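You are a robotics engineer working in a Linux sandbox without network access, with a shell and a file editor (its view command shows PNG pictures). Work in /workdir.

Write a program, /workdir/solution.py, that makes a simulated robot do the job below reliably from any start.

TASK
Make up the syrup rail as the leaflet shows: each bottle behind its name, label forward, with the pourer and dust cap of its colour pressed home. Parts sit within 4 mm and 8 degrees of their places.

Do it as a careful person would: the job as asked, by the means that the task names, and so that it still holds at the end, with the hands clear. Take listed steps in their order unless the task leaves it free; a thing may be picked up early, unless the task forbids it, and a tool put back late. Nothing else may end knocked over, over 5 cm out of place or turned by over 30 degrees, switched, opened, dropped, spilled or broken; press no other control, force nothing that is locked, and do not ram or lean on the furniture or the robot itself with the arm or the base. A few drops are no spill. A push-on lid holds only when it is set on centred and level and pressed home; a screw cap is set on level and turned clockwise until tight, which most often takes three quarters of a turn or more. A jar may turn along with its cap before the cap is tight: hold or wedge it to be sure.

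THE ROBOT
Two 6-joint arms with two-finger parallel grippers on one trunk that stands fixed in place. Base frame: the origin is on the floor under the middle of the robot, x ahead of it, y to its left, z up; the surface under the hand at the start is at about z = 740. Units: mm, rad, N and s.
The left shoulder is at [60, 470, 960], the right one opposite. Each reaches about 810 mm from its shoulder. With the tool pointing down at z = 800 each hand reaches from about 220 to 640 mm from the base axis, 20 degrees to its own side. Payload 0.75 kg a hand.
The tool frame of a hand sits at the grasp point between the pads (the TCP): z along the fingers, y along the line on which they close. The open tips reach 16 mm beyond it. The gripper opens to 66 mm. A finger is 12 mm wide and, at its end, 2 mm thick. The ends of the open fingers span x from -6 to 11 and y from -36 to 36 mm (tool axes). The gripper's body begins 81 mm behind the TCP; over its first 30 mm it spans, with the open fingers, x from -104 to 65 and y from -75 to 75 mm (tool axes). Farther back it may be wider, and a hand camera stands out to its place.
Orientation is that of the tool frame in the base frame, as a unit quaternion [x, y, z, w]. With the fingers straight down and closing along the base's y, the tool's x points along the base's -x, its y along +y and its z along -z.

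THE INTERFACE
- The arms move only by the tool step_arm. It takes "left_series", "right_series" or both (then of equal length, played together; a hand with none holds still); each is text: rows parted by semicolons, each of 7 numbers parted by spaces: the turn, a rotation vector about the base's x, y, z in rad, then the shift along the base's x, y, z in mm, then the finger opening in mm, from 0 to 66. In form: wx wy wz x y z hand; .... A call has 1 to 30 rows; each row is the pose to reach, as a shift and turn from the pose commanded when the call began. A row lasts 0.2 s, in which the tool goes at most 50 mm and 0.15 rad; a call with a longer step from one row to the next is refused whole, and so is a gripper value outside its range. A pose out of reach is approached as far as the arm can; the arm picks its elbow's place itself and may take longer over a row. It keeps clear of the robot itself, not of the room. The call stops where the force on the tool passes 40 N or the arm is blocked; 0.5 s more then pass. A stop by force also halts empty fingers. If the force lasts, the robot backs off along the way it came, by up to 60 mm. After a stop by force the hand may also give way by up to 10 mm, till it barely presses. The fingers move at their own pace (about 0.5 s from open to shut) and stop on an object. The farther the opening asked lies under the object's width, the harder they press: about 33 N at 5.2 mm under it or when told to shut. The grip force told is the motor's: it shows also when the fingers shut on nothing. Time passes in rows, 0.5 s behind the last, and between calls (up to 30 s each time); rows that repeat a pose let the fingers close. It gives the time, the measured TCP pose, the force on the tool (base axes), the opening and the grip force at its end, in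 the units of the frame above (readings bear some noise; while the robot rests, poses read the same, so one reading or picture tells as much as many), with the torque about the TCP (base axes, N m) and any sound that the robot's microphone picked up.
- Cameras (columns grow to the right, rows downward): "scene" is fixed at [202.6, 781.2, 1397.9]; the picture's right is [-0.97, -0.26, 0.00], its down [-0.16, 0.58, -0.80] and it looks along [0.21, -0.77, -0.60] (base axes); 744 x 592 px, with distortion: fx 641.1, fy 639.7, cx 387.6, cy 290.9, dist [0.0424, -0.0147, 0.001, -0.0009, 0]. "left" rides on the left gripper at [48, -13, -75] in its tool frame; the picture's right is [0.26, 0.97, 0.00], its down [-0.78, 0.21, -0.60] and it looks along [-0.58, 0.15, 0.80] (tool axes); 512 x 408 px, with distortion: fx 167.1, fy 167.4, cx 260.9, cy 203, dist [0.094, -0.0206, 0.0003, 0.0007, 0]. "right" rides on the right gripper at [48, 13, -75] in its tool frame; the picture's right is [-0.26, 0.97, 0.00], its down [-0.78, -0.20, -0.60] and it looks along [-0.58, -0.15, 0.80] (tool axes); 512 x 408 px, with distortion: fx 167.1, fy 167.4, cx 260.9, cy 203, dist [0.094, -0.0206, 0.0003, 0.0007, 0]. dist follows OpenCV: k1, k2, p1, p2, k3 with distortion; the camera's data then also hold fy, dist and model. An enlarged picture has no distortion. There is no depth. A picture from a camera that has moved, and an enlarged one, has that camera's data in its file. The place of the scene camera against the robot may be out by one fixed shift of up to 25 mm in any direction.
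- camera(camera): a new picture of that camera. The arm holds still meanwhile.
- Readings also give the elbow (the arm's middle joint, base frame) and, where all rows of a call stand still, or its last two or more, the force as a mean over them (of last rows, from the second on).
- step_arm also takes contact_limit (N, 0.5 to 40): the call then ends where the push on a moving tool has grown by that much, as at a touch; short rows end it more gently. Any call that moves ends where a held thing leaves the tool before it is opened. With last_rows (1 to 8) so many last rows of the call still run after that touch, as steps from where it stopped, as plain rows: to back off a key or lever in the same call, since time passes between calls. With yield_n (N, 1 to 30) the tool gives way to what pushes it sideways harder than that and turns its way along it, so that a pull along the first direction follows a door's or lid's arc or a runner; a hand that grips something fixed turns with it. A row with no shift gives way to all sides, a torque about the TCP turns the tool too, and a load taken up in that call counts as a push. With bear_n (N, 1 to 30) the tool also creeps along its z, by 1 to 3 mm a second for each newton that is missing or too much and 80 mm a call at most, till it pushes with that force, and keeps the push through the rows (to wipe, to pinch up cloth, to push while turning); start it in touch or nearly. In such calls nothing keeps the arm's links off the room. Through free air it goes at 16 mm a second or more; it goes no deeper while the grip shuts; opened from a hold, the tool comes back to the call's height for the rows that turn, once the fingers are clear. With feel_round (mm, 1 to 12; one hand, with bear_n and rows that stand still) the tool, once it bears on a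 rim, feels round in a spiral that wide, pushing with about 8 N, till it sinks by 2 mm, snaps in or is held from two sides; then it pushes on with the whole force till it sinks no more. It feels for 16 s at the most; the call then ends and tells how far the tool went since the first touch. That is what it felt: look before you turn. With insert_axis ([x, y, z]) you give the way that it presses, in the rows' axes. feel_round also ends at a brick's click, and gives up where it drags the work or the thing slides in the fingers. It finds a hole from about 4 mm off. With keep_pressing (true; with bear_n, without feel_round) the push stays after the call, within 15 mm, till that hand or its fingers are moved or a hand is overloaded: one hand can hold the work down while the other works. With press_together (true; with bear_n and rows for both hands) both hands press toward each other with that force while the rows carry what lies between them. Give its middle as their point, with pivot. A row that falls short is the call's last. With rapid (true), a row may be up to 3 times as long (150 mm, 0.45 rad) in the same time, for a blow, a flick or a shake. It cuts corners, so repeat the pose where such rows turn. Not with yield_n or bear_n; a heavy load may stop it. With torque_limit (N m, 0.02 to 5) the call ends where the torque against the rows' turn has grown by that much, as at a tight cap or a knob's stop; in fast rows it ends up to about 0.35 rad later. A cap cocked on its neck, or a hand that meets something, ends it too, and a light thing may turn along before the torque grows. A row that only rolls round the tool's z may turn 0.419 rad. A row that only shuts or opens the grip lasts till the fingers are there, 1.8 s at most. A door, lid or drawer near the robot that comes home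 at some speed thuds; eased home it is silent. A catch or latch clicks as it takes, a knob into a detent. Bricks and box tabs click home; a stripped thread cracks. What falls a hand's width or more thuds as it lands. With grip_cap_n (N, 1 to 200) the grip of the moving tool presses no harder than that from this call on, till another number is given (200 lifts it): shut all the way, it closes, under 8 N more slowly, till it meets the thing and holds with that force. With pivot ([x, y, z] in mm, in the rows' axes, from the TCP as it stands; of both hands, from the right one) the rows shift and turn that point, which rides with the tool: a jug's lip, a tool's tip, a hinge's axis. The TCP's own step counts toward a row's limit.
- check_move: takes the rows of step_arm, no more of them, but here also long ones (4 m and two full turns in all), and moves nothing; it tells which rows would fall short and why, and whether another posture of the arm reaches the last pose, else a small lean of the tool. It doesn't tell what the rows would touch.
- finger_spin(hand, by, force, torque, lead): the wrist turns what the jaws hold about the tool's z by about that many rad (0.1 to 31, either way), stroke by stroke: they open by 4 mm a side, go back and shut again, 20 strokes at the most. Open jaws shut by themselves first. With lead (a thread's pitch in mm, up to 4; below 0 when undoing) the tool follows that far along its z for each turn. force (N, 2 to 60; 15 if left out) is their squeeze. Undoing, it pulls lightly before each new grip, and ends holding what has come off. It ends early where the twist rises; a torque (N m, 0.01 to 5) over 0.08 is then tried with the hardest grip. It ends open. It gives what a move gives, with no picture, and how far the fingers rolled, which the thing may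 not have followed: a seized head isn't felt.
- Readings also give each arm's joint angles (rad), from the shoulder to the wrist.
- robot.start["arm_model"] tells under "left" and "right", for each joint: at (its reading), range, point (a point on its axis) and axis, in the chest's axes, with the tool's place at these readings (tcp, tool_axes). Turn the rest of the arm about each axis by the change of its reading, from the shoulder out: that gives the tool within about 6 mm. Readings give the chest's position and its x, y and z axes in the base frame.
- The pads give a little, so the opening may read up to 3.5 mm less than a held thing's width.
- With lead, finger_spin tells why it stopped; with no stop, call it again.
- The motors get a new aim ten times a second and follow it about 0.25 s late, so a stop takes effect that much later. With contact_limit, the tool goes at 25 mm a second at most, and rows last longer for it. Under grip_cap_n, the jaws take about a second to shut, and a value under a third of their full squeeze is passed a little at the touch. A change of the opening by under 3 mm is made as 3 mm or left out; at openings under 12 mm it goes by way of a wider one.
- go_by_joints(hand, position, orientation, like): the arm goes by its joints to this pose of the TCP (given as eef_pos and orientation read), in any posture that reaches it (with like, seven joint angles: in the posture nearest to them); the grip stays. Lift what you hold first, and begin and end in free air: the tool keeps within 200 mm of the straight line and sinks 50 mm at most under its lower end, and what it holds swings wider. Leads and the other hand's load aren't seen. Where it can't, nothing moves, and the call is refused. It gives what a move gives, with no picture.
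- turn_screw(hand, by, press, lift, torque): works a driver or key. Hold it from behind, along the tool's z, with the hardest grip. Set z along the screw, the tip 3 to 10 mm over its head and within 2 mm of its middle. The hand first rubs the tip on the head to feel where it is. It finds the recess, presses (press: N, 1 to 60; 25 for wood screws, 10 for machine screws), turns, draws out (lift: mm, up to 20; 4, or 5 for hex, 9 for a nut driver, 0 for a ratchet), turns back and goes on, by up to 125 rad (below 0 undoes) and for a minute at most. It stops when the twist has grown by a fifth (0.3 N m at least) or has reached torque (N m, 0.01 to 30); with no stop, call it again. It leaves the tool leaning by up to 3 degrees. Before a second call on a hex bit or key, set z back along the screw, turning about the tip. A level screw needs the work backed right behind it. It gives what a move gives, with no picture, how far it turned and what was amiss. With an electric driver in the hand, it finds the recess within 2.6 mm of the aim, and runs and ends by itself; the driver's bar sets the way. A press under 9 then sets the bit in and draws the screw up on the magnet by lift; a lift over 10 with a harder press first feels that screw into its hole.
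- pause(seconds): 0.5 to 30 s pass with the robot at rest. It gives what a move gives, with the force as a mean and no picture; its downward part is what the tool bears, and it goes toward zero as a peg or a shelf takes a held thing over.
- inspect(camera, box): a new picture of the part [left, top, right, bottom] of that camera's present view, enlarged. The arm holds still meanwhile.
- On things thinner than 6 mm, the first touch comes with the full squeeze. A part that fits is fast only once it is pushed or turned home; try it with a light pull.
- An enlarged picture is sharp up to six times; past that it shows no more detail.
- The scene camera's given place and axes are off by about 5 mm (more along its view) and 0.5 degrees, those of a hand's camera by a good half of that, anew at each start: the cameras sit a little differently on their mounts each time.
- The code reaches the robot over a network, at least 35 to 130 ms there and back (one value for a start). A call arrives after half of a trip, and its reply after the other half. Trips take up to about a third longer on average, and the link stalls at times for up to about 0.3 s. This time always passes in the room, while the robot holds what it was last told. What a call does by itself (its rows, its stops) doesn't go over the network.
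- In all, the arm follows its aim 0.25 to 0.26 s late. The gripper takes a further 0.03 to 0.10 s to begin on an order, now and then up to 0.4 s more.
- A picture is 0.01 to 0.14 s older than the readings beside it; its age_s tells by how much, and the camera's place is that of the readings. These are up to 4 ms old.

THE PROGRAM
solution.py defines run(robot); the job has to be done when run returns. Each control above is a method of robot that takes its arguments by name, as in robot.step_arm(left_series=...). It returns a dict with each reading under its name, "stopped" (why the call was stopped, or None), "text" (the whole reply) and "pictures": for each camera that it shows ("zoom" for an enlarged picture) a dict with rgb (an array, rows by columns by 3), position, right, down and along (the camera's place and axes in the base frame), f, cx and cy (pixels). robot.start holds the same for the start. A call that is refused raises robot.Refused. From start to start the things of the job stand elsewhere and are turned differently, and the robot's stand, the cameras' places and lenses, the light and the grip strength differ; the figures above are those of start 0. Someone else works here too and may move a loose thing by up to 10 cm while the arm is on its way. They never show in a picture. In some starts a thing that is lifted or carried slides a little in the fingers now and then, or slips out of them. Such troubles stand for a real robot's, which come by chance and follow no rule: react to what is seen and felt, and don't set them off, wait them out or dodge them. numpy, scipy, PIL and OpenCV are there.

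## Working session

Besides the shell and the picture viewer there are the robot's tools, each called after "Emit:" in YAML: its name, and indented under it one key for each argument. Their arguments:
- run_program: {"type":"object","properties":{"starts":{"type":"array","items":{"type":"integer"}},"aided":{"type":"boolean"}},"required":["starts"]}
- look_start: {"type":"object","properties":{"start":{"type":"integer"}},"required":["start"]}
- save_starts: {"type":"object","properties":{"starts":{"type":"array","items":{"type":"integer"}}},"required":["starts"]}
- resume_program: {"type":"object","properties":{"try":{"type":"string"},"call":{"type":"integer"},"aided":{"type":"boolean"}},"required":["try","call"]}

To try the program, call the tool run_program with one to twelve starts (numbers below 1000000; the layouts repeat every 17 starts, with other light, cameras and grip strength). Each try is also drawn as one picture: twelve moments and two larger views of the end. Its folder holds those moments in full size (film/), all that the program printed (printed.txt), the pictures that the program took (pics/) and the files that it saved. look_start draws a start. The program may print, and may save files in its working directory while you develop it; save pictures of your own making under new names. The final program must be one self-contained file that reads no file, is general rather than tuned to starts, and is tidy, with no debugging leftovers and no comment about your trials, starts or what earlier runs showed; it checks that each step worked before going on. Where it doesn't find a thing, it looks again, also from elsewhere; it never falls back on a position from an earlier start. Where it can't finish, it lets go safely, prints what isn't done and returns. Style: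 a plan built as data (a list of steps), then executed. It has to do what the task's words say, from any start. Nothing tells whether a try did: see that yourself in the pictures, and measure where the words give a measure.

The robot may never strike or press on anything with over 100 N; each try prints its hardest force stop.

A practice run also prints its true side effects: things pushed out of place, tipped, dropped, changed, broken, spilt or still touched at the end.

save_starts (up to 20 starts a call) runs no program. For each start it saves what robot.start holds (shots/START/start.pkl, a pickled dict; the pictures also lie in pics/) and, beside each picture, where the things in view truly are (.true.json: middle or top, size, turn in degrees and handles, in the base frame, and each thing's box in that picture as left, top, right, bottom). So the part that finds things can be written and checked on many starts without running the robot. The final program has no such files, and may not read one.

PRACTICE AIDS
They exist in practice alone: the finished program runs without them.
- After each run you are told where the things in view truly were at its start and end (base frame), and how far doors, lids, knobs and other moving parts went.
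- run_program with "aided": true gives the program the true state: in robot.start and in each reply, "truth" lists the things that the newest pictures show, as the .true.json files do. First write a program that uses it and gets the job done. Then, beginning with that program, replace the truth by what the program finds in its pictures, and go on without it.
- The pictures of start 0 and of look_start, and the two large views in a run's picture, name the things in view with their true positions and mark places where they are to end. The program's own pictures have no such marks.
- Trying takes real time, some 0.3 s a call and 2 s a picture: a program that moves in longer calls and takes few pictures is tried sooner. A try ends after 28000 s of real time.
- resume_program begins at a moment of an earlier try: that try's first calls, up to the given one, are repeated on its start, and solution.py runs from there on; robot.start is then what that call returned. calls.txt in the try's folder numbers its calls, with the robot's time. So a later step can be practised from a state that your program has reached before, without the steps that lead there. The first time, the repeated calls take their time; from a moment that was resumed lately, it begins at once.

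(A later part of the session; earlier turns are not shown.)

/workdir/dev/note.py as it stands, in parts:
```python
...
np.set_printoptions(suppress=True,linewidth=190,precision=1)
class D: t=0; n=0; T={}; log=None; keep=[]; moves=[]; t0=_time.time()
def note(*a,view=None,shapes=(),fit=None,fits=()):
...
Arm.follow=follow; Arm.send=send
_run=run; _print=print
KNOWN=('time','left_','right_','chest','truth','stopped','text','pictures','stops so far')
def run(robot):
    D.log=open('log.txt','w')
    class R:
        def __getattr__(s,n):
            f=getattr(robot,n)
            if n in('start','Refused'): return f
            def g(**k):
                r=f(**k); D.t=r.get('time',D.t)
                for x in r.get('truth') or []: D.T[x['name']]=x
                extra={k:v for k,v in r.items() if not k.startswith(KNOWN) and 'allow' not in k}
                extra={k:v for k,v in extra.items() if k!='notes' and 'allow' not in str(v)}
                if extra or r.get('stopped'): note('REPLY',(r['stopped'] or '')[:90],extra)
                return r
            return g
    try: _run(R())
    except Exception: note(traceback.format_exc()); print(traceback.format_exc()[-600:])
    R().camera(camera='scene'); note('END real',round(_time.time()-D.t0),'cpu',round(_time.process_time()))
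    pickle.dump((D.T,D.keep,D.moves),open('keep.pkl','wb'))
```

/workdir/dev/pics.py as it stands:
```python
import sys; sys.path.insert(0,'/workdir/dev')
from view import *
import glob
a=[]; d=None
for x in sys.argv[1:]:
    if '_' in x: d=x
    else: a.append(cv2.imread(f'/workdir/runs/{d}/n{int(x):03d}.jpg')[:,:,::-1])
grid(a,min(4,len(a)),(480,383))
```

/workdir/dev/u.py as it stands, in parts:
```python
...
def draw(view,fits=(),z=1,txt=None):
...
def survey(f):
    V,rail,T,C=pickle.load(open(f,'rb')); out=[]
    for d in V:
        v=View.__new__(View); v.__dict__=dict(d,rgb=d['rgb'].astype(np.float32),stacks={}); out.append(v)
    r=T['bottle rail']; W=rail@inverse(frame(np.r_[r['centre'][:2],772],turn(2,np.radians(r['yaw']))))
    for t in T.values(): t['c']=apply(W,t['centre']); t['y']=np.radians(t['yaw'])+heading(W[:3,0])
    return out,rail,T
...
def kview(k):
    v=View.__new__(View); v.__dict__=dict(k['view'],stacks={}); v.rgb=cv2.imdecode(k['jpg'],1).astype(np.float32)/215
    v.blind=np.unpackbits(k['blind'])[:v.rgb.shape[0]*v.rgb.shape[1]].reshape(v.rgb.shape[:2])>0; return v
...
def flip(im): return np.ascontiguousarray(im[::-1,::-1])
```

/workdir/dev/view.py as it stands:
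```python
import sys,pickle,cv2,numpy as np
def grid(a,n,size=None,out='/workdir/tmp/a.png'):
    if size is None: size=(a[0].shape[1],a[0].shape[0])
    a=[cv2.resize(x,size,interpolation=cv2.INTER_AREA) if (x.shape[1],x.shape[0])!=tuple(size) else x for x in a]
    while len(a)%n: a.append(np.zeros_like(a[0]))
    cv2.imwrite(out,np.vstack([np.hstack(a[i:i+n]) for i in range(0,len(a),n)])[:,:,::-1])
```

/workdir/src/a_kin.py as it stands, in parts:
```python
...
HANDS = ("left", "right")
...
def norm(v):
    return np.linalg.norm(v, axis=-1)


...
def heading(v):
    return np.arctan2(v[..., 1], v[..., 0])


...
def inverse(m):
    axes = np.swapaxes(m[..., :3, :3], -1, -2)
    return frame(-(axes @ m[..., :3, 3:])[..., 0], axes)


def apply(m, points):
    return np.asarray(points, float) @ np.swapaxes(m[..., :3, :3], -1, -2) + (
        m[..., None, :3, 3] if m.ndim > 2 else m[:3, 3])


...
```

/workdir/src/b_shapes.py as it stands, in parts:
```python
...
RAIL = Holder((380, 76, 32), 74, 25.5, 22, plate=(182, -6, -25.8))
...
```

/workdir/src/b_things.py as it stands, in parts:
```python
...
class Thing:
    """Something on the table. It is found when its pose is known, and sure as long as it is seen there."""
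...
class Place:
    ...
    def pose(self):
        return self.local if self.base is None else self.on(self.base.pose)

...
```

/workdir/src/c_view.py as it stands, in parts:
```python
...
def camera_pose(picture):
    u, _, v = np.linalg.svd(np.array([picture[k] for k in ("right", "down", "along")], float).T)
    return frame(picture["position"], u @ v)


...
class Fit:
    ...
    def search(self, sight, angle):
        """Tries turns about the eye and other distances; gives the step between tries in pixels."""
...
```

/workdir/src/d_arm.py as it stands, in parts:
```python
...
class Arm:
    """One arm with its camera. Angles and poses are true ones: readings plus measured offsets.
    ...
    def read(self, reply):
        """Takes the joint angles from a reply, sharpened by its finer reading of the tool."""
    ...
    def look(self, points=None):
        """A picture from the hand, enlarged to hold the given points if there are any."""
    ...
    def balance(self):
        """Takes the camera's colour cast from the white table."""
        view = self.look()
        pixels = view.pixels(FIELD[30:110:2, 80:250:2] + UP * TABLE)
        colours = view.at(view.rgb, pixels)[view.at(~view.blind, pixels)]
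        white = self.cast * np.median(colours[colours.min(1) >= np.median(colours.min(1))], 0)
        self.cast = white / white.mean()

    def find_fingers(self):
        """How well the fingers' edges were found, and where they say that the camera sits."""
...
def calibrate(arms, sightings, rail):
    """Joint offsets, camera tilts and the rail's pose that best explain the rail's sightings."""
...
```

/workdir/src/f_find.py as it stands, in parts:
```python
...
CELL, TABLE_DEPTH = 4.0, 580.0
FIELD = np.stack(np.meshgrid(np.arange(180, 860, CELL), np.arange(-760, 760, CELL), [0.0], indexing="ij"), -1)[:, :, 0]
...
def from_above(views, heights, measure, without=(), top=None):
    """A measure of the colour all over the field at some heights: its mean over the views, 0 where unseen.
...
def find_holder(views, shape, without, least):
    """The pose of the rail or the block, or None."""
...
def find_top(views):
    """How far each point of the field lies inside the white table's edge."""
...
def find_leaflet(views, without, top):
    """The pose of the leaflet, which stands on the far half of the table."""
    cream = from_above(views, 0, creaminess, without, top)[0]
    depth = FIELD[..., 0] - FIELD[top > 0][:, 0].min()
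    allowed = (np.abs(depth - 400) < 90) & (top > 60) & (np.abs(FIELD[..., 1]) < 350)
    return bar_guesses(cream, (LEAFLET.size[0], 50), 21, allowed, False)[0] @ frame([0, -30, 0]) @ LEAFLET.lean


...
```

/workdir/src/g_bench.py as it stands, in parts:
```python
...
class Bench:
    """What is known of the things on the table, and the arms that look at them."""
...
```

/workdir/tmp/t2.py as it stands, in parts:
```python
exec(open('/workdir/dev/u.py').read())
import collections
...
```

Emit:
run_program:
  starts: [0,1,3,5,7,12,13,15]
  aided: true

```text
start 0: the program ran to its end; ended at 1392 s after 920 calls; force stops 0; side effects: none; picture: runs/019_start0/film.png
truly, at the start (base frame, mm): bottle rail middle [503.0, 85.0, 756.0], turned -95.0 degrees; mint bottle middle [489.0, -303.0, 810.0], turned 22.0 degrees; honey bottle middle [581.0, 352.0, 810.0], turned -153.0 degrees; berry bottle middle [626.0, -229.0, 810.0], turned -98.0 degrees; violet bottle middle [474.0, 462.0, 810.0], turned -86.0 degrees; orgeat bottle middle [454.0, 326.0, 810.0], turned 103.0 degrees; green pourer middle [340.0, -170.0, 779.0], turned -91.0 degrees; green dust cap middle [366.0, 260.0, 756.0], turned -95.0 degrees; yellow pourer middle [343.0, -20.0, 779.0], turned -91.0 degrees; yellow dust cap middle [325.0, 330.0, 756.0], turned -94.0 degrees; red pourer middle [339.0, -220.0, 779.0], turned -91.0 degrees; red dust cap middle [390.0, 52.0, 748.0], turned 13.0 degrees; purple pourer middle [342.0, -70.0, 779.0], turned -91.0 degrees; purple dust cap middle [383.0, 298.0, 756.0], turned -94.0 degrees; blue pourer middle [341.0, -120.0, 779.0], turned -91.0 degrees; blue dust cap middle [344.0, 200.0, 756.0], turned -88.0 degrees
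truly, at the end (base frame, mm): bottle rail middle [504.0, 85.0, 756.0], turned -95.0 degrees; mint bottle middle [517.0, 233.0, 820.0], turned -96.0 degrees; honey bottle middle [511.0, 158.0, 820.0], turned -94.0 degrees; berry bottle middle [504.0, 84.0, 820.0], turned -94.0 degrees; violet bottle middle [498.0, 11.0, 820.0], turned -96.0 degrees; orgeat bottle middle [492.0, -63.0, 820.0], turned -95.0 degrees; green pourer middle [517.0, 233.0, 904.0], turned -35.0 degrees; green dust cap middle [517.0, 233.0, 926.0], turned -145.0 degrees; yellow pourer middle [511.0, 158.0, 904.0], turned -65.0 degrees; yellow dust cap middle [511.0, 158.0, 926.0], turned -171.0 degrees; red pourer middle [504.0, 84.0, 904.0], turned 11.0 degrees; red dust cap middle [504.0, 84.0, 926.0], turned 158.0 degrees; purple pourer middle [498.0, 11.0, 904.0], turned -79.0 degrees; purple dust cap middle [498.0, 11.0, 926.0], turned -7.0 degrees; blue pourer middle [492.0, -63.0, 904.0], turned 26.0 degrees; ring arm middle [381.0, -770.0, 753.0], turned -170.0 degrees
Trying another place, because the berry bottle does not go into its place.
Trying another place, because the berry bottle does not go into its place.
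Trying another place, because the berry bottle does not go into its place.
Trying another place, because the berry bottle does not go into its place.

start 1: the program ran to its end; ended at 1205 s after 721 calls; force stops 0; side effects: none; picture: runs/019_start1/film.png
truly, at the start (base frame, mm): bottle rail middle [572.0, -42.0, 756.0], turned -76.0 degrees; mint bottle middle [664.0, -422.0, 810.0], turned -43.0 degrees; honey bottle middle [693.0, 209.0, 810.0], turned -144.0 degrees; berry bottle middle [529.0, -309.0, 810.0], turned -129.0 degrees; violet bottle middle [582.0, 288.0, 810.0], turned -111.0 degrees; orgeat bottle middle [575.0, 205.0, 810.0], turned -91.0 degrees; green pourer middle [407.0, -295.0, 779.0], turned -90.0 degrees; green dust cap middle [517.0, 198.0, 756.0], turned -67.0 degrees; yellow pourer middle [404.0, -69.0, 753.0], turned -132.0 degrees; yellow dust cap middle [470.0, 307.0, 756.0], turned -63.0 degrees; red pourer middle [407.0, -345.0, 779.0], turned -90.0 degrees; red dust cap middle [380.0, 12.0, 748.0], turned -156.0 degrees; purple pourer middle [406.0, -195.0, 779.0], turned -90.0 degrees; purple dust cap middle [446.0, 239.0, 756.0], turned -89.0 degrees; blue pourer middle [407.0, -245.0, 779.0], turned -90.0 degrees; blue dust cap middle [436.0, 110.0, 756.0], turned -111.0 degrees
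truly, at the end (base frame, mm): bottle rail middle [572.0, -42.0, 756.0], turned -76.0 degrees; mint bottle middle [535.0, 102.0, 820.0], turned -76.0 degrees; honey bottle middle [553.0, 30.0, 820.0], turned -76.0 degrees; berry bottle middle [571.0, -41.0, 820.0], turned -78.0 degrees; violet bottle middle [590.0, -113.0, 820.0], turned -77.0 degrees; orgeat bottle middle [607.0, -185.0, 820.0], turned -76.0 degrees; green pourer middle [535.0, 102.0, 904.0], turned 46.0 degrees; green dust cap middle [535.0, 102.0, 926.0], turned -52.0 degrees; yellow pourer middle [553.0, 30.0, 904.0], turned -151.0 degrees; yellow dust cap middle [553.0, 30.0, 926.0], turned 41.0 degrees; red pourer middle [571.0, -41.0, 904.0], turned 164.0 degrees; purple pourer middle [590.0, -113.0, 904.0], turned 15.0 degrees; purple dust cap middle [590.0, -113.0, 926.0], turned -135.0 degrees; blue pourer middle [607.0, -185.0, 904.0], turned 30.0 degrees; blue dust cap middle [607.0, -185.0, 926.0], turned -141.0 degrees; pourer block middle [406.0, -246.0, 749.0], turned -89.0 degrees

start 3: the program ran to its end; ended at 1111 s after 676 calls; force stops 0; side effects: none; picture: runs/019_start3/film.png
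truly, at the start (base frame, mm): bottle rail middle [549.0, 3.0, 756.0], turned -94.0 degrees; mint bottle middle [477.0, -353.0, 810.0], turned -68.0 degrees; honey bottle middle [598.0, 260.0, 810.0], turned -125.0 degrees; berry bottle middle [667.0, -221.0, 810.0], turned -165.0 degrees; violet bottle middle [602.0, 369.0, 810.0], turned -78.0 degrees; orgeat bottle middle [500.0, 307.0, 810.0], turned -103.0 degrees; green pourer middle [428.0, -206.0, 779.0], turned -88.0 degrees; green dust cap middle [463.0, 158.0, 756.0], turned -128.0 degrees; yellow pourer middle [421.0, -56.0, 779.0], turned -88.0 degrees; yellow dust cap middle [479.0, 247.0, 756.0], turned -113.0 degrees; red pourer middle [430.0, -256.0, 779.0], turned -88.0 degrees; red dust cap middle [400.0, 15.0, 748.0], turned -134.0 degrees; purple pourer middle [423.0, -106.0, 779.0], turned -88.0 degrees; purple dust cap middle [429.0, 262.0, 748.0], turned 114.0 degrees; blue pourer middle [426.0, -156.0, 779.0], turned -88.0 degrees; blue dust cap middle [369.0, 141.0, 756.0], turned -86.0 degrees
truly, at the end (base frame, mm): bottle rail middle [549.0, 3.0, 756.0], turned -94.0 degrees; mint bottle middle [559.0, 150.0, 820.0], turned -94.0 degrees; honey bottle middle [554.0, 77.0, 820.0], turned -96.0 degrees; berry bottle middle [549.0, 3.0, 820.0], turned -92.0 degrees; violet bottle middle [544.0, -71.0, 820.0], turned -93.0 degrees; orgeat bottle middle [540.0, -145.0, 820.0], turned -92.0 degrees; green pourer middle [559.0, 150.0, 904.0], turned -48.0 degrees; green dust cap middle [559.0, 150.0, 926.0], turned -165.0 degrees; yellow pourer middle [554.0, 77.0, 904.0], turned -63.0 degrees; yellow dust cap middle [554.0, 77.0, 926.0], turned -163.0 degrees; red pourer middle [549.0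, 3.0, 904.0], turned 162.0 degrees; red dust cap middle [549.0, 3.0, 926.0], turned -165.0 degrees; purple pourer middle [544.0, -71.0, 904.0], turned -5.0 degrees; purple dust cap middle [544.0, -71.0, 926.0], turned 129.0 degrees; blue pourer middle [540.0, -145.0, 904.0], turned -124.0 degrees; blue dust cap middle [540.0, -145.0, 926.0], turned -100.0 degrees
Trying again, because the blue dust cap is not where it was.

start 5: the program ran to its end; ended at 982 s after 605 calls; force stops 0; side effects: none; picture: runs/019_start5/film.png
truly, at the start (base frame, mm): bottle rail middle [486.0, 63.0, 756.0], turned -93.0 degrees; mint bottle middle [476.0, -306.0, 810.0], turned 14.0 degrees; honey bottle middle [588.0, 360.0, 810.0], turned -153.0 degrees; berry bottle middle [653.0, -214.0, 810.0], turned -146.0 degrees; violet bottle middle [396.0, 436.0, 810.0], turned -63.0 degrees; orgeat bottle middle [509.0, 308.0, 810.0], turned -96.0 degrees; green pourer middle [377.0, -76.0, 779.0], turned -90.0 degrees; green dust cap middle [411.0, 342.0, 748.0], turned -172.0 degrees; yellow pourer middle [378.0, 74.0, 779.0], turned -90.0 degrees; yellow dust cap middle [477.0, 394.0, 748.0], turned 28.0 degrees; red pourer middle [377.0, -126.0, 779.0], turned -90.0 degrees; red dust cap middle [348.0, 150.0, 756.0], turned -91.0 degrees; purple pourer middle [378.0, 24.0, 779.0], turned -90.0 degrees; purple dust cap middle [339.0, 288.0, 756.0], turned -118.0 degrees; blue pourer middle [378.0, -26.0, 779.0], turned -90.0 degrees; blue dust cap middle [406.0, 248.0, 748.0], turned -58.0 degrees
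truly, at the end (base frame, mm): bottle rail middle [486.0, 63.0, 756.0], turned -93.0 degrees; mint bottle middle [495.0, 209.0, 820.0], turned -93.0 degrees; honey bottle middle [491.0, 136.0, 820.0], turned -93.0 degrees; berry bottle middle [487.0, 63.0, 820.0], turned -93.0 degrees; violet bottle middle [481.0, -11.0, 820.0], turned -95.0 degrees; orgeat bottle middle [478.0, -86.0, 820.0], turned -95.0 degrees; green pourer middle [495.0, 209.0, 904.0], turned -63.0 degrees; green dust cap middle [495.0, 209.0, 926.0], turned 70.0 degrees; yellow pourer middle [491.0, 136.0, 904.0], turned -63.0 degrees; yellow dust cap middle [491.0, 136.0, 926.0], turned -157.0 degrees; red pourer middle [487.0, 63.0, 904.0], turned -63.0 degrees; red dust cap middle [487.0, 63.0, 926.0], turned -93.0 degrees; purple pourer middle [481.0, -11.0, 904.0], turned -78.0 degrees; purple dust cap middle [481.0, -11.0, 926.0], turned -31.0 degrees; blue pourer middle [478.0, -86.0, 904.0], turned -125.0 degrees; blue dust cap middle [478.0, -86.0, 926.0], turned 115.0 degrees

start 7: the program ran to its end; ended at 1256 s after 796 calls; force stops 0; side effects: none; picture: runs/019_start7/film.png
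truly, at the start (base frame, mm): bottle rail middle [522.0, -15.0, 756.0], turned -81.0 degrees; mint bottle middle [478.0, -378.0, 810.0], turned -57.0 degrees; honey bottle middle [565.0, 242.0, 810.0], turned -149.0 degrees; berry bottle middle [695.0, -269.0, 810.0], turned -95.0 degrees; violet bottle middle [552.0, 345.0, 810.0], turned -146.0 degrees; orgeat bottle middle [457.0, 245.0, 810.0], turned -92.0 degrees; green pourer middle [389.0, -295.0, 779.0], turned -92.0 degrees; green dust cap middle [410.0, 163.0, 748.0], turned 6.0 degrees; yellow pourer middle [395.0, -146.0, 779.0], turned -92.0 degrees; yellow dust cap middle [338.0, 250.0, 756.0], turned -74.0 degrees; red pourer middle [387.0, -345.0, 779.0], turned -92.0 degrees; red dust cap middle [393.0, -43.0, 748.0], turned -98.0 degrees; purple pourer middle [393.0, -196.0, 779.0], turned -92.0 degrees; purple dust cap middle [395.0, 245.0, 756.0], turned -111.0 degrees; blue pourer middle [391.0, -245.0, 779.0], turned -92.0 degrees; blue dust cap middle [355.0, 4.0, 756.0], turned -75.0 degrees
truly, at the end (base frame, mm): bottle rail middle [522.0, -15.0, 756.0], turned -81.0 degrees; mint bottle middle [498.0, 131.0, 820.0], turned -82.0 degrees; honey bottle middle [510.0, 57.0, 820.0], turned -84.0 degrees; berry bottle middle [522.0, -14.0, 820.0], turned -80.0 degrees; violet bottle middle [535.0, -89.0, 820.0], turned -82.0 degrees; orgeat bottle middle [545.0, -162.0, 820.0], turned -82.0 degrees; green pourer middle [498.0, 131.0, 904.0], turned 39.0 degrees; green dust cap middle [498.0, 131.0, 926.0], turned -159.0 degrees; yellow pourer middle [510.0, 57.0, 904.0], turned 25.0 degrees; yellow dust cap middle [510.0, 57.0, 926.0], turned 176.0 degrees; red pourer middle [522.0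, -14.0, 904.0], turned 175.0 degrees; red dust cap middle [522.0, -14.0, 926.0], turned 179.0 degrees; purple pourer middle [535.0, -89.0, 904.0], turned 38.0 degrees; purple dust cap middle [535.0, -89.0, 926.0], turned -13.0 degrees; blue pourer middle [545.0, -162.0, 904.0], turned -126.0 degrees; blue dust cap middle [545.0, -162.0, 926.0], turned -110.0 degrees
Trying again, because the right arm stopped: stopped in row 5 (right hand): the held thing left the tool; the commanded pose is now the measured one.

start 12: the program ran to its end; ended at 1087 s after 658 calls; force stops 0; side effects: none; picture: runs/019_start12/film.png
truly, at the start (base frame, mm): bottle rail middle [534.0, -101.0, 756.0], turned -98.0 degrees; mint bottle middle [601.0, -474.0, 810.0], turned -57.0 degrees; honey bottle middle [564.0, 171.0, 810.0], turned -130.0 degrees; berry bottle middle [588.0, -385.0, 810.0], turned -110.0 degrees; violet bottle middle [411.0, 303.0, 810.0], turned -41.0 degrees; orgeat bottle middle [453.0, 216.0, 810.0], turned 64.0 degrees; green pourer middle [373.0, -342.0, 779.0], turned -76.0 degrees; green dust cap middle [339.0, 96.0, 756.0], turned -97.0 degrees; yellow pourer middle [364.0, -91.0, 753.0], turned 159.0 degrees; yellow dust cap middle [341.0, 198.0, 756.0], turned -117.0 degrees; red pourer middle [385.0, -390.0, 779.0], turned -76.0 degrees; red dust cap middle [429.0, 45.0, 748.0], turned -22.0 degrees; purple pourer middle [350.0, -245.0, 779.0], turned -76.0 degrees; purple dust cap middle [471.0, 123.0, 756.0], turned -75.0 degrees; blue pourer middle [362.0, -293.0, 779.0], turned -76.0 degrees; blue dust cap middle [433.0, -12.0, 748.0], turned -157.0 degrees
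truly, at the end (base frame, mm): bottle rail middle [534.0, -101.0, 756.0], turned -98.0 degrees; mint bottle middle [554.0, 45.0, 820.0], turned -97.0 degrees; honey bottle middle [543.0, -29.0, 820.0], turned -98.0 degrees; berry bottle middle [533.0, -102.0, 820.0], turned -98.0 degrees; violet bottle middle [524.0, -174.0, 820.0], turned -97.0 degrees; orgeat bottle middle [512.0, -248.0, 820.0], turned -100.0 degrees; green pourer middle [554.0, 45.0, 904.0], turned 38.0 degrees; green dust cap middle [554.0, 45.0, 926.0], turned 2.0 degrees; yellow pourer middle [543.0, -29.0, 904.0], turned -163.0 degrees; yellow dust cap middle [543.0, -29.0, 926.0], turned 6.0 degrees; red pourer middle [533.0, -102.0, 904.0], turned -157.0 degrees; red dust cap middle [533.0, -102.0, 926.0], turned 134.0 degrees; purple pourer middle [524.0, -174.0, 904.0], turned 51.0 degrees; purple dust cap middle [524.0, -174.0, 926.0], turned -129.0 degrees; blue pourer middle [512.0, -248.0, 904.0], turned 37.0 degrees; blue dust cap middle [512.0, -248.0, 926.0], turned -71.0 degrees
Trying another place, because the red pourer is not where it was.

start 13: the program ran to its end; ended at 370 s after 198 calls; force stops 0; side effects: none; picture: runs/019_start13/film.png
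truly, at the start (base frame, mm): bottle rail middle [575.0, -92.0, 756.0], turned -91.0 degrees; mint bottle middle [522.0, -412.0, 810.0], turned 37.0 degrees; honey bottle middle [589.0, 171.0, 810.0], turned -150.0 degrees; berry bottle middle [609.0, -370.0, 810.0], turned -129.0 degrees; violet bottle middle [437.0, 318.0, 810.0], turned 28.0 degrees; orgeat bottle middle [484.0, 221.0, 810.0], turned -62.0 degrees; green pourer middle [412.0, -344.0, 779.0], turned -102.0 degrees; green dust cap middle [501.0, 113.0, 756.0], turned -100.0 degrees; yellow pourer middle [451.0, -99.0, 753.0], turned 165.0 degrees; yellow dust cap middle [442.0, 111.0, 748.0], turned 4.0 degrees; red pourer middle [402.0, -393.0, 779.0], turned -102.0 degrees; red dust cap middle [419.0, -28.0, 748.0], turned 28.0 degrees; purple pourer middle [432.0, -246.0, 779.0], turned -102.0 degrees; purple dust cap middle [506.0, 56.0, 756.0], turned -119.0 degrees; blue pourer middle [422.0, -295.0, 779.0], turned -102.0 degrees; blue dust cap middle [466.0, -33.0, 756.0], turned -86.0 degrees
truly, at the end (base frame, mm): bottle rail middle [575.0, -92.0, 756.0], turned -91.0 degrees; mint bottle middle [522.0, -412.0, 810.0], turned 37.0 degrees; honey bottle middle [589.0, 171.0, 810.0], turned -150.0 degrees; berry bottle middle [609.0, -370.0, 810.0], turned -129.0 degrees; violet bottle middle [437.0, 318.0, 810.0], turned 28.0 degrees; orgeat bottle middle [484.0, 221.0, 810.0], turned -62.0 degrees; green pourer middle [412.0, -344.0, 779.0], turned -102.0 degrees; green dust cap middle [501.0, 113.0, 756.0], turned -100.0 degrees; yellow pourer middle [451.0, -99.0, 753.0], turned 165.0 degrees; yellow dust cap middle [442.0, 111.0, 748.0], turned 4.0 degrees; red pourer middle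 [402.0, -393.0, 779.0], turned -102.0 degrees; red dust cap middle [419.0, -28.0, 748.0], turned 28.0 degrees; purple pourer middle [432.0, -246.0, 779.0], turned -102.0 degrees; purple dust cap middle [506.0, 56.0, 756.0], turned -119.0 degrees; blue pourer middle [422.0, -295.0, 779.0], turned -102.0 degrees; blue dust cap middle [466.0, -33.0, 756.0], turned -86.0 degrees
Stopped, because not found: mint bottle, green pourer, green dust cap, honey bottle, yellow pourer, yellow dust cap, berry bottle, red pourer, red dust cap, violet bottle, purple pourer, purple dust cap, orgeat bottle, blue pourer, blue dust cap. Not done: find the parts; stand each bottle behind its name; press the pourers into the bottles; press the dust caps onto the pourers; take the hands clear

start 15: the program ran to its end; ended at 1239 s after 802 calls; force stops 0; side effects: none; picture: runs/019_start15/film.png
truly, at the start (base frame, mm): bottle rail middle [534.0, -141.0, 756.0], turned -105.0 degrees; mint bottle middle [560.0, -474.0, 810.0], turned -68.0 degrees; honey bottle middle [559.0, 159.0, 810.0], turned 60.0 degrees; berry bottle middle [697.0, -380.0, 810.0], turned 110.0 degrees; violet bottle middle [531.0, 265.0, 810.0], turned 7.0 degrees; orgeat bottle middle [466.0, 142.0, 810.0], turned -41.0 degrees; green pourer middle [364.0, -298.0, 779.0], turned -91.0 degrees; green dust cap middle [410.0, 20.0, 748.0], turned 135.0 degrees; yellow pourer middle [367.0, -148.0, 779.0], turned -91.0 degrees; yellow dust cap middle [381.0, 184.0, 756.0], turned -101.0 degrees; red pourer middle [364.0, -348.0, 779.0], turned -91.0 degrees; red dust cap middle [367.0, -83.0, 756.0], turned -117.0 degrees; purple pourer middle [366.0, -198.0, 779.0], turned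 -91.0 degrees; purple dust cap middle [340.0, 113.0, 756.0], turned -100.0 degrees; blue pourer middle [365.0, -248.0, 779.0], turned -91.0 degrees; blue dust cap middle [411.0, -41.0, 756.0], turned -53.0 degrees
truly, at the end (base frame, mm): bottle rail middle [535.0, -141.0, 756.0], turned -105.0 degrees; mint bottle middle [572.0, 2.0, 820.0], turned -104.0 degrees; honey bottle middle [553.0, -70.0, 820.0], turned -106.0 degrees; berry bottle middle [535.0, -141.0, 820.0], turned -108.0 degrees; violet bottle middle [517.0, -212.0, 820.0], turned -110.0 degrees; orgeat bottle middle [497.0, -284.0, 820.0], turned -111.0 degrees; green pourer middle [572.0, 2.0, 904.0], turned 1.0 degrees; green dust cap middle [572.0, 2.0, 926.0], turned 105.0 degrees; yellow pourer middle [553.0, -70.0, 904.0], turned -44.0 degrees; yellow dust cap middle [553.0, -70.0, 926.0], turned -9.0 degrees; red pourer middle [535.0, -141.0, 904.0], turned -136.0 degrees; red dust cap middle [535.0, -141.0, 926.0], turned -135.0 degrees; purple pourer middle [517.0, -212.0, 904.0], turned -134.0 degrees; purple dust cap middle [517.0, -212.0, 926.0], turned -130.0 degrees; blue pourer middle [497.0, -284.0, 904.0], turned -150.0 degrees; blue dust cap middle [497.0, -284.0, 926.0], turned -84.0 degrees
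Trying another place, because the violet bottle does not go into its place.
```

```bash
cd /workdir && cat > dev/verdict.py <<'EOF'
import sys,glob,pickle,re,os,numpy as np
N=dict(green='mint',yellow='honey',red='berry',purple='violet',blue='orgeat')
for d in sorted(glob.glob(f'/workdir/runs/{sys.argv[1]}_start*'),key=lambda d:int(d.split('start')[1])):
    out=[d.split('/')[-1]]
    if os.path.exists(d+'/keep.pkl'):
        T=pickle.load(open(d+'/keep.pkl','rb'))[0]
        if T:
            r=T['bottle rail']; a=np.radians(r['yaw']); e=np.array([np.cos(a),np.sin(a),0]); ys=[]; bad=[]
            for k,(c,n) in enumerate(N.items()):
                p=np.array(r['centre'])+e*74*(k-2)
                for name,z in((n+' bottle',820),(c+' pourer',904),(c+' dust cap',926)):
                    m=np.linalg.norm(np.array(T[name]['centre'])-[p[0],p[1],z])
                    if m>2.5: bad.append(f'{name}:{m:.0f}')
                ys.append(round((T[n+' bottle']['yaw']-r['yaw']+180)%360-180))
            out+=['yaw',ys,'BAD' if bad else 'ok',*bad[:3]]
    L=open(d+'/log.txt').read()
    ent=[float(x) for x in re.findall(r' enter \[ *\S+ +\S+ +(\S+) *\]',L)]
    out+=['snaps',len(re.findall("REPLY.*snap",L)),'legs',L.count(' LEG '),'enterfail',sum(x>-3.5 for x in ent),'slid',L.count('SLID'),'gone',L.count(' gone '),'trouble',L.count('TROUBLE'),re.findall(r'(\d+) END real (\d+)',L)]
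    print(*out)
EOF
python3 dev/verdict.py 019; cut -c1-120 runs/019_start13/log.txt | head -20; for s in 0 1 3 5 7 12 15; do grep -B1 "REPLY.*snap" runs/019_start$s/log.txt | grep -v REPLY | grep -v '^--' | awk '{printf "%s ", ($2=="press"? $3+3 : "8")}'; echo; done
```

```text
019_start0 yaw [-1, 1, 1, -1, 0] ok snaps 10 legs 21 enterfail 31 slid 0 gone 0 trouble 4 [('1392', '1481')]
019_start1 yaw [0, 0, -2, -1, 0] ok snaps 10 legs 21 enterfail 2 slid 3 gone 0 trouble 0 [('1205', '1242')]
019_start3 yaw [0, -2, 2, 1, 2] ok snaps 10 legs 20 enterfail 2 slid 4 gone 0 trouble 1 [('1111', '1144')]
019_start5 yaw [0, 0, 0, -2, -2] ok snaps 10 legs 16 enterfail 3 slid 1 gone 0 trouble 0 [('982', '1051')]
019_start7 yaw [-1, -3, 1, -1, -1] ok snaps 10 legs 20 enterfail 14 slid 3 gone 0 trouble 1 [('1256', '1344')]
019_start12 yaw [1, 0, 0, 1, -2] ok snaps 10 legs 19 enterfail 5 slid 1 gone 0 trouble 1 [('1087', '1163')]
019_start13 yaw [128, -59, -38, 119, 29] BAD mint bottle:471 green pourer:451 green dust cap:195 snaps 0 legs 0 enterfail 0 slid 0 gone 0 trouble 0 [('368', '367')]
019_start15 yaw [1, -1, -3, -5, -6] ok snaps 10 legs 21 enterfail 13 slid 1 gone 0 trouble 1 [('1239', '1310')]
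12 REPLY  {'taken': ''} 
12 REPLY  {'3.87 times; it has an f, cx and cy of its own': ''} 
14 REPLY  {'taken': ''} 
19 REPLY  {'3.46 times; it has an f, cx and cy of its own': ''} 
21 REPLY  {'taken': ''} 
24 REPLY  {'3.15 times; it has an f, cx and cy of its own': ''} 
26 REPLY  {'taken': ''} 
31 REPLY  {'3.87 times; it has an f, cx and cy of its own': ''} 
33 REPLY  {'taken': ''} 
36 REPLY  {'3.46 times; it has an f, cx and cy of its own': ''} 
38 REPLY  {'taken': ''} 
41 REPLY  {'3.15 times; it has an f, cx and cy of its own': ''} 
43 REPLY  {'taken': ''} 
46 REPLY  {'taken': ''} 
51 REPLY  {'taken': ''} 
61 REPLY  {'taken': ''} 
61 REPLY  {'3.87 times; it has an f, cx and cy of its own': ''} 
62 REPLY  {'taken': ''} 
66 REPLY  {'3.47 times; it has an f, cx and cy of its own': ''} 
67 REPLY  {'taken': ''} 
11 14 8 14 14 17 11 11 17 26 
20 11 23 17 17 20 8 20 17 11 
14 20 17 17 17 20 14 8 14 17 
14 11 11 14 17 17 26 8 14 17 
17 14 14 14 14 20 17 11 11 26 
17 17 17 17 23 17 14 23 23 8 
20 17 20 14 11 17 11 14 11 20 
```

```bash
cd /workdir && python3 - <<'EOF'
p='dev/note.py'; s=open(p).read()
a=s.index("                extra={k:v for k,v in r.items()"); b=s.index("                if extra or")
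s=s[:a]+"                extra=r.get('heard') or ''\n"+s[b:]
open(p,'w').write(s)
EOF
cat > dev/lg <<'EOF'
#!/bin/bash
# lg RUN PATTERN [grep args]
r=$1; shift
grep -v "REPLY  {" /workdir/runs/$r/log.txt | sed -E 's/ bottle/B/; s/ dust cap/C/; s/ pourer/P/; s/ +/ /g; s/\[ /[/g; s/ \]/]/g' | grep -E "$@" | cut -c1-110
EOF
chmod +x dev/lg; dev/lg 019_start13 . | head; ls runs/019_start13/pics | wc -l; ls runs/019_start13/pics | head -30 | tr '\n' ' '; python3 - <<'EOF'
import sys; sys.path.insert(0,'/workdir/dev')
from view import *
import glob
f=sorted(glob.glob('/workdir/runs/019_start13/pics/*left.png'))[:12]
grid([cv2.imread(x)[::-1,::-1,::-1] for x in f],4,(400,320))
EOF
```

```text
108 Done: find the rail and measure the arms 
125 identify mintB 0.17 #1
127 identify honeyB 0.18 #2
130 identify berryB 0.18 #3
132 identify violetB 0.18 #4
135 identify orgeatB 0.17 #5
197 identify mintB 0.17 #6
200 identify mintB 0.22 #7
203 identify honeyB 0.18 #8
206 identify honeyB 0.23 #9
198
000_left.json 000_left.png 000_right.json 000_right.png 000_scene.json 000_scene.png 006_left.json 006_left.png 007_zoom.json 007_zoom.png 009_left.json 009_left.png 012_zoom.json 012_zoom.png 014_left.json 014_left.png 017_zoom.json 017_zoom.png 019_left.json 019_left.png 022_zoom.json 022_zoom.png 024_left.json 024_left.png 027_zoom.json 027_zoom.png 029_left.json 029_left.png 032_zoom.json 032_zoom.png 
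```

View /workdir/tmp/a.png

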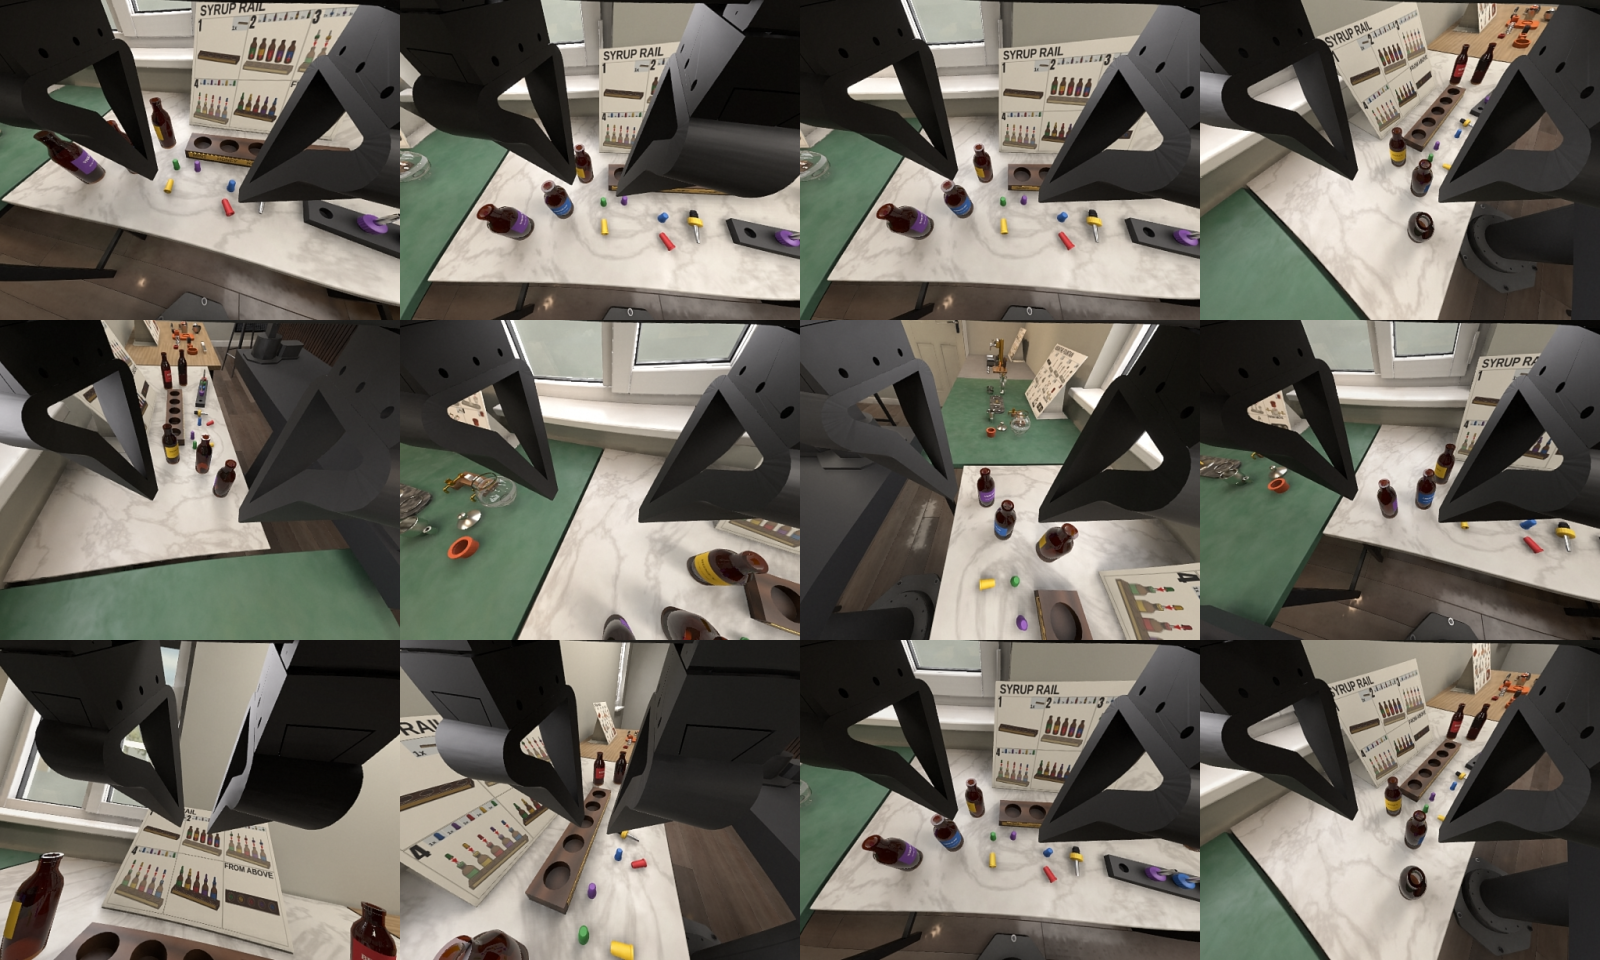

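```bash
cd /workdir && ls runs/019_start13 | grep -v '^n[0-9]' ; head -c 500 runs/019_start13/calls.txt; cat runs/019_start13/pics/009_left.json; python3 dev/pics.py 019_start13 1 7 9 10; du -sh runs; df -h /workdir | tail -1
```

```text
calls.txt
film
film.png
keep.pkl
log.txt
pics
printed.txt
solution.py
1 5.6 s step_arm
2 8.0 s step_arm
3 12.5 s step_arm
4 12.6 s camera
5 12.6 s inspect
6 14.2 s step_arm
7 14.2 s camera
8 19.4 s step_arm
9 19.4 s inspect
10 20.9 s step_arm
11 21.0 s camera
12 24.4 s step_arm
13 24.4 s inspect
14 25.9 s step_arm
15 26.0 s camera
16 31.1 s step_arm
17 31.1 s inspect
18 32.6 s step_arm
19 32.6 s camera
20 36.1 s step_arm
21 36.2 s inspect
22 37.6 s step_arm
23 37.7 s camera
24 41.3 s step_arm
25 41.3 s inspect
26 42.6 s step_arm
27 42.7 s camera
28 46.2 s step_arm{"position": [359.7, 106.3, 1114.3], "right": [-0.0602, 0.9981, 0.001], "down": [0.8024, 0.0477, 0.5948], "along": [0.5937, 0.0366, -0.8038], "f": 167.1, "cx": 260.9, "cy": 203.0, "fy": 167.4, "dist": [0.094, -0.0206, 0.0003, 0.0007, 0], "model": "radial", "age_s": 0.032}1.4G	runs
/dev/vda        252G  2.8G   79G   4% /
```

View /workdir/tmp/a.png

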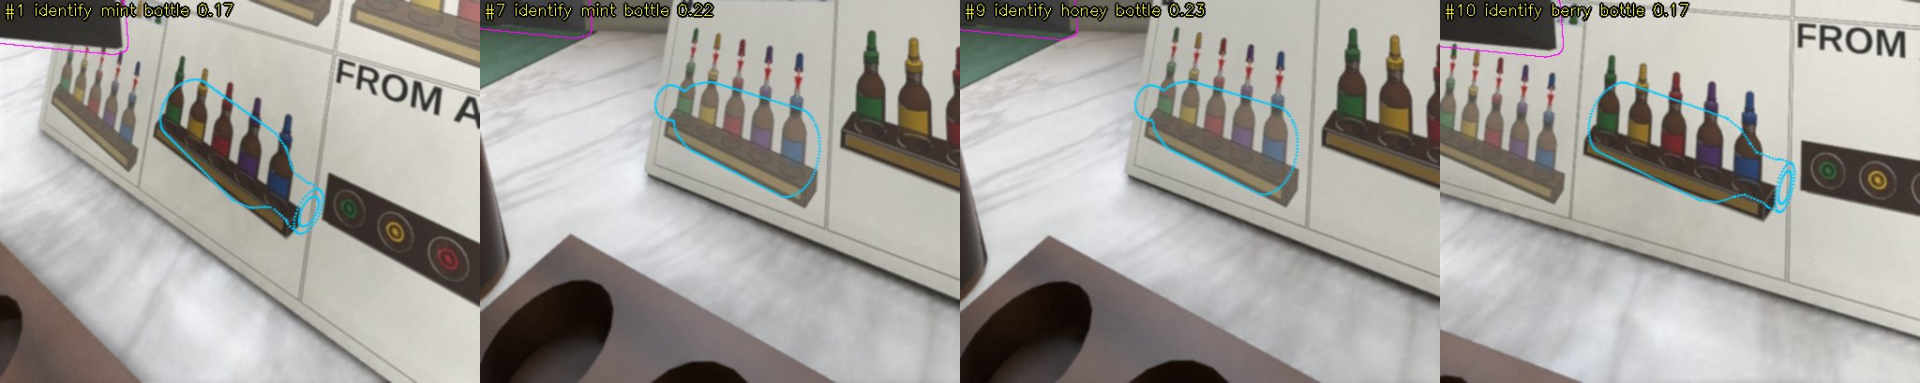

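```bash
cd /workdir && python3 - <<'EOF'
p='dev/note.py'; s=open(p).read()
s=s.replace("moves=[];","moves=[]; replies=[];")
s=s.replace("r=f(**k); D.t=r.get('time',D.t)","r=f(**k); D.t=r.get('time',D.t); D.replies.append((n,{a:b for a,b in r.items() if a not in('pictures','truth','text')}))")
s=s.replace("pickle.dump((D.T,D.keep,D.moves)","pickle.dump((D.T,D.keep,D.moves,D.replies,{a:b for a,b in robot.start.items() if a!='pictures'},D.survey)")
s=s.replace("replies=[];","replies=[]; survey=None;")
s=s.replace("_run=run;","""_start=Bench.start
def start(self):
    _start(self)
    D.survey=dict(rail=self.rail.pose,leaflet=self.leaflet.pose,offsets={h:a.offsets for h,a in self.arms.items()},mounts={h:a.mount for h,a in self.arms.items()},
      views=[dict({k:x for k,x in v.__dict__.items() if k not in('rgb','blind','stacks')},jpg=cv2.imencode('.jpg',np.clip(v.rgb*215,0,255).astype(np.uint8),[1,97])[1],blind=np.packbits(v.blind)) for v in self.views])
    note('leaflet',self.leaflet.pose[:2,3].round(),np.degrees(heading(self.leaflet.pose[:3,0])).round(),'rail',self.rail.pose[:2,3].round())
Bench.start=start
_run=run;""")
open(p,'w').write(s)
EOF
cat > dev/resurvey.py <<'EOF'
exec(open('/workdir/dev/u.py').read())
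note=lambda *a,**k:None
def pic(f):
    d=json.load(open(f[:-3]+'json')); d['rgb']=cv2.imread(f)[:,:,::-1].copy(); return d
def resurvey(run):
    """rebuild the calibrated survey of an old run from its pictures"""
    d=f'/workdir/runs/{run}'; M=pickle.load(open(d+'/keep.pkl','rb'))[2]
    calls=[l.split() for l in open(d+'/calls.txt')]; tend=float(re.search(r'(\d+) Done: find the rail',open(d+'/log.txt').read()).group(1))+.6
    b=Bench.__new__(Bench); b.rail=Thing('rail',RAIL); b.arms={}; shots=[]
    for h in HANDS:
        a=Arm.__new__(Arm); a.hand=h; a.offsets=np.zeros(6); a.cast=np.ones(3); a.gap=66; b.arms[h]=a; mounts=[]; first=True
        for c in calls:
            t=float(c[1]); n=int(c[0])
            if t>tend: break
            if c[3]=='step_arm': continue
            m=[m for m in M if m['t']<=t+.06][-1]
            if m['hand']!=h: continue
            f=glob.glob(f'{d}/pics/{n:03d}_*.png')[0]; p=pic(f); a.reading=m['got']
            class R:
                def camera(s,camera): return dict(pictures={h:p})
                def inspect(s,camera,box): return dict(pictures=dict(zoom=p))
            a.robot=R()
            if first: a.mount=inverse(a.tool)@camera_pose(p); a.wide=p; a.gap=34; a.balance(); first=False; continue
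            if c[3]=='inspect': a.gap=34+7*(len(mounts)%3); mounts.append(a.find_fingers()); continue
            k=len([s for s in shots if s[0] is a]); a.gap=66 if k<len(mounts) else 20
            shots.append((a,a.reading,a.look()))
            if b.rail.pose is None: b.rail.pose=find_holder([shots[-1][2]],RAIL,(),.8)
        a.mount[:3,3]=np.median([p[:3,3] for _,p in sorted(mounts,key=lambda m:-m[0])[:4]],0)
    b.calibrate(shots); V=[v for _,_,v in shots]
    return dict(rail=b.rail.pose,offsets={h:a.offsets for h,a in b.arms.items()},views=[dict({k:x for k,x in v.__dict__.items() if k not in('rgb','blind','stacks')},jpg=cv2.imencode('.jpg',np.clip(v.rgb*215,0,255).astype(np.uint8),[1,97])[1],blind=np.packbits(v.blind)) for v in V])
import re
for run in sys.argv[1:]:
    s=resurvey(run); pickle.dump(s,open(f'/workdir/runs/{run}/sv.pkl','wb')); print(run,s['rail'][:2,3],np.degrees(s['offsets']['left']),np.degrees(s['offsets']['right']))
EOF
cat >> dev/u.py <<'EOF'
def sv(run):
    import os
    d=f'/workdir/runs/{run}'
    if os.path.exists(d+'/survey.pkl'): V,rail,T=survey(d+'/survey.pkl'); return V,rail
    s=pickle.load(open(d+'/sv.pkl','rb')) if os.path.exists(d+'/sv.pkl') else pickle.load(open(d+'/keep.pkl','rb'))[5]
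    return [kview(dict(view={k:x for k,x in v.items() if k not in('jpg','blind')},jpg=v['jpg'],blind=v['blind'])) for v in s['views']],s['rail']
EOF
time python3 dev/resurvey.py 019_start{0,1,3,5,7,12,13,15}
cat > tmp/t3.py <<'EOF'
exec(open('/workdir/dev/u.py').read())
a=[]
for run in ['019_start13','019_start5','019_start12','019_start7']:
    V,rail=sv(run); top=find_top(V); R=Thing('',RAIL,rail); L=find_leaflet(V,[R],top)
    print(run,L[:2,3],np.degrees(heading(L[:3,0])),FIELD[top>0].min(0),FIELD[top>0].max(0))
    cream=from_above(V,0,creaminess,[R],top)[0]; im=np.uint8(np.clip(cream*80+100,0,255))[...,None].repeat(3,2).copy()
    for p in apply(L,np.c_[np.linspace(-210,210,30),np.zeros((30,2))]): cv2.circle(im,tuple(((p[:2]-FIELD[0,0,:2])/CELL).astype(int)[::-1]),1,(255,0,0))
    a.append(flip(im)); a.append(flip(cv2.resize(draw(V[0],[]),(380,170))))
grid(a,2,(760,340))
EOF
python3 tmp/t3.py
```

```text
Traceback (most recent call last):
  File "/workdir/dev/resurvey.py", line 33, in <module>
    s=resurvey(run); pickle.dump(s,open(f'/workdir/runs/{run}/sv.pkl','wb')); print(run,s['rail'][:2,3],np.degrees(s['offsets']['left']),np.degrees(s['offsets']['right']))
  File "/workdir/dev/resurvey.py", line 18, in resurvey
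    f=glob.glob(f'{d}/pics/{n:03d}_*.png')[0]; p=pic(f); a.reading=m['got']
      ~~~~~~~~~~~~~~~~~~~~~~~~~~~~~~~~~~~~^^^
IndexError: list index out of range

real	0m0.776s
user	0m0.749s
sys	0m0.140s
Traceback (most recent call last):
  File "/workdir/tmp/t3.py", line 4, in <module>
    V,rail=sv(run); top=find_top(V); R=Thing('',RAIL,rail); L=find_leaflet(V,[R],top)
           ~~^^^^^
  File "<string>", line 53, in sv
IndexError: tuple index out of range
```

View /workdir/tmp/a.png

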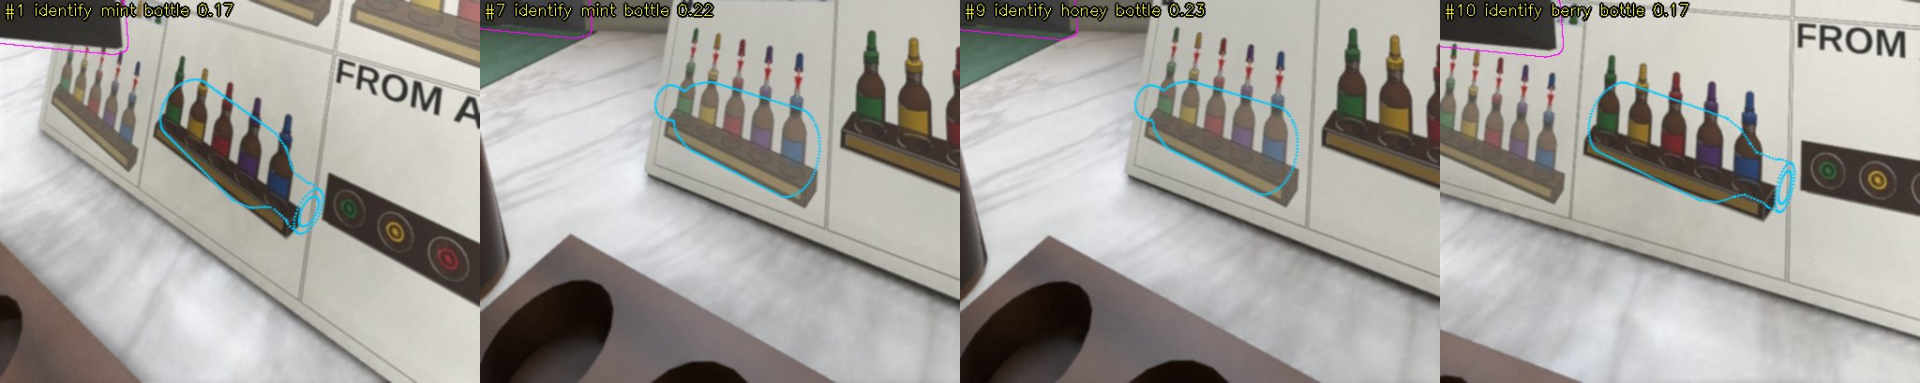

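```bash
cd /workdir && python3 - <<'EOF'
p='dev/resurvey.py'; s=open(p).read()
s=s.replace("    b=Bench.__new__","    F=dict(zip([int(c[0]) for c in calls if c[3]!='step_arm'],sorted(glob.glob(d+'/pics/*.png'))[3:]))\n    b=Bench.__new__")
s=s.replace("f=glob.glob(f'{d}/pics/{n:03d}_*.png')[0]; p=pic(f)","p=pic(F[n])")
open(p,'w').write(s)
EOF
ls runs/019_start0/pics | tail -3; time python3 dev/resurvey.py 019_start{0,1,3,5,7,12,13,15} && python3 tmp/t3.py
```

```text
974_zoom.png
977_scene.json
977_scene.png
019_start0 [506.96  86.56] [ 0.06 -0.01  0.13 -0.97 -0.24 -2.04] [ 0.12  0.41 -0.64 -0.35  0.09  2.93]
019_start1 [575.27 -38.71] [-0.87 -0.03 -0.2   1.09  0.69  2.28] [-0.27 -0.02  0.11  0.45  0.1   4.35]
019_start3 [557.28  -3.25] [ 0.33 -0.05 -0.13  0.03 -2.49  1.56] [-0.92  0.23 -0.48 -0.07  0.77 -1.19]
019_start5 [489.92  65.49] [-1.28 -0.17  0.01  1.79  0.7  -1.67] [-0.32 -0.02 -0.12  0.94 -1.03  1.8 ]
019_start7 [524.17 -13.92] [-0.81  0.24 -0.53  1.14  1.08 -0.26] [ 0.36  0.16  0.04 -0.99 -0.45 -1.67]
019_start12 [ 536.35 -102.61] [ 0.94 -0.06  0.03 -3.37  0.74 -0.63] [-0.89 -0.02 -0.18  1.55  0.71  5.3 ]
019_start13 [578.5  -81.91] [ 0.46 -0.03  0.12 -4.21  1.33 -0.85] [-1.05  0.04 -0.38  4.87 -0.67 -1.13]
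019_start15 [ 541.73 -144.08] [-1.57  0.06 -0.1   2.42  0.29 -0.83] [ 0.72 -0.07  0.11 -2.58 -1.88  1.7 ]
019_start13 [ 151.99 -749.25] -111.0 [ 636. -640.    0.] [856. 496.   0.]
019_start5 [650.04  78.43] -87.0 [ 300. -496.    0.] [856. 636.   0.]
019_start12 [650.04 102.43] -87.0 [ 300. -656.    0.] [856. 480.   0.]
019_start7 [654.16  43.14] -96.00000000000001 [ 300. -600.    0.] [856. 528.   0.]
real	1m33.797s
user	1m31.651s
sys	0m1.899s
```

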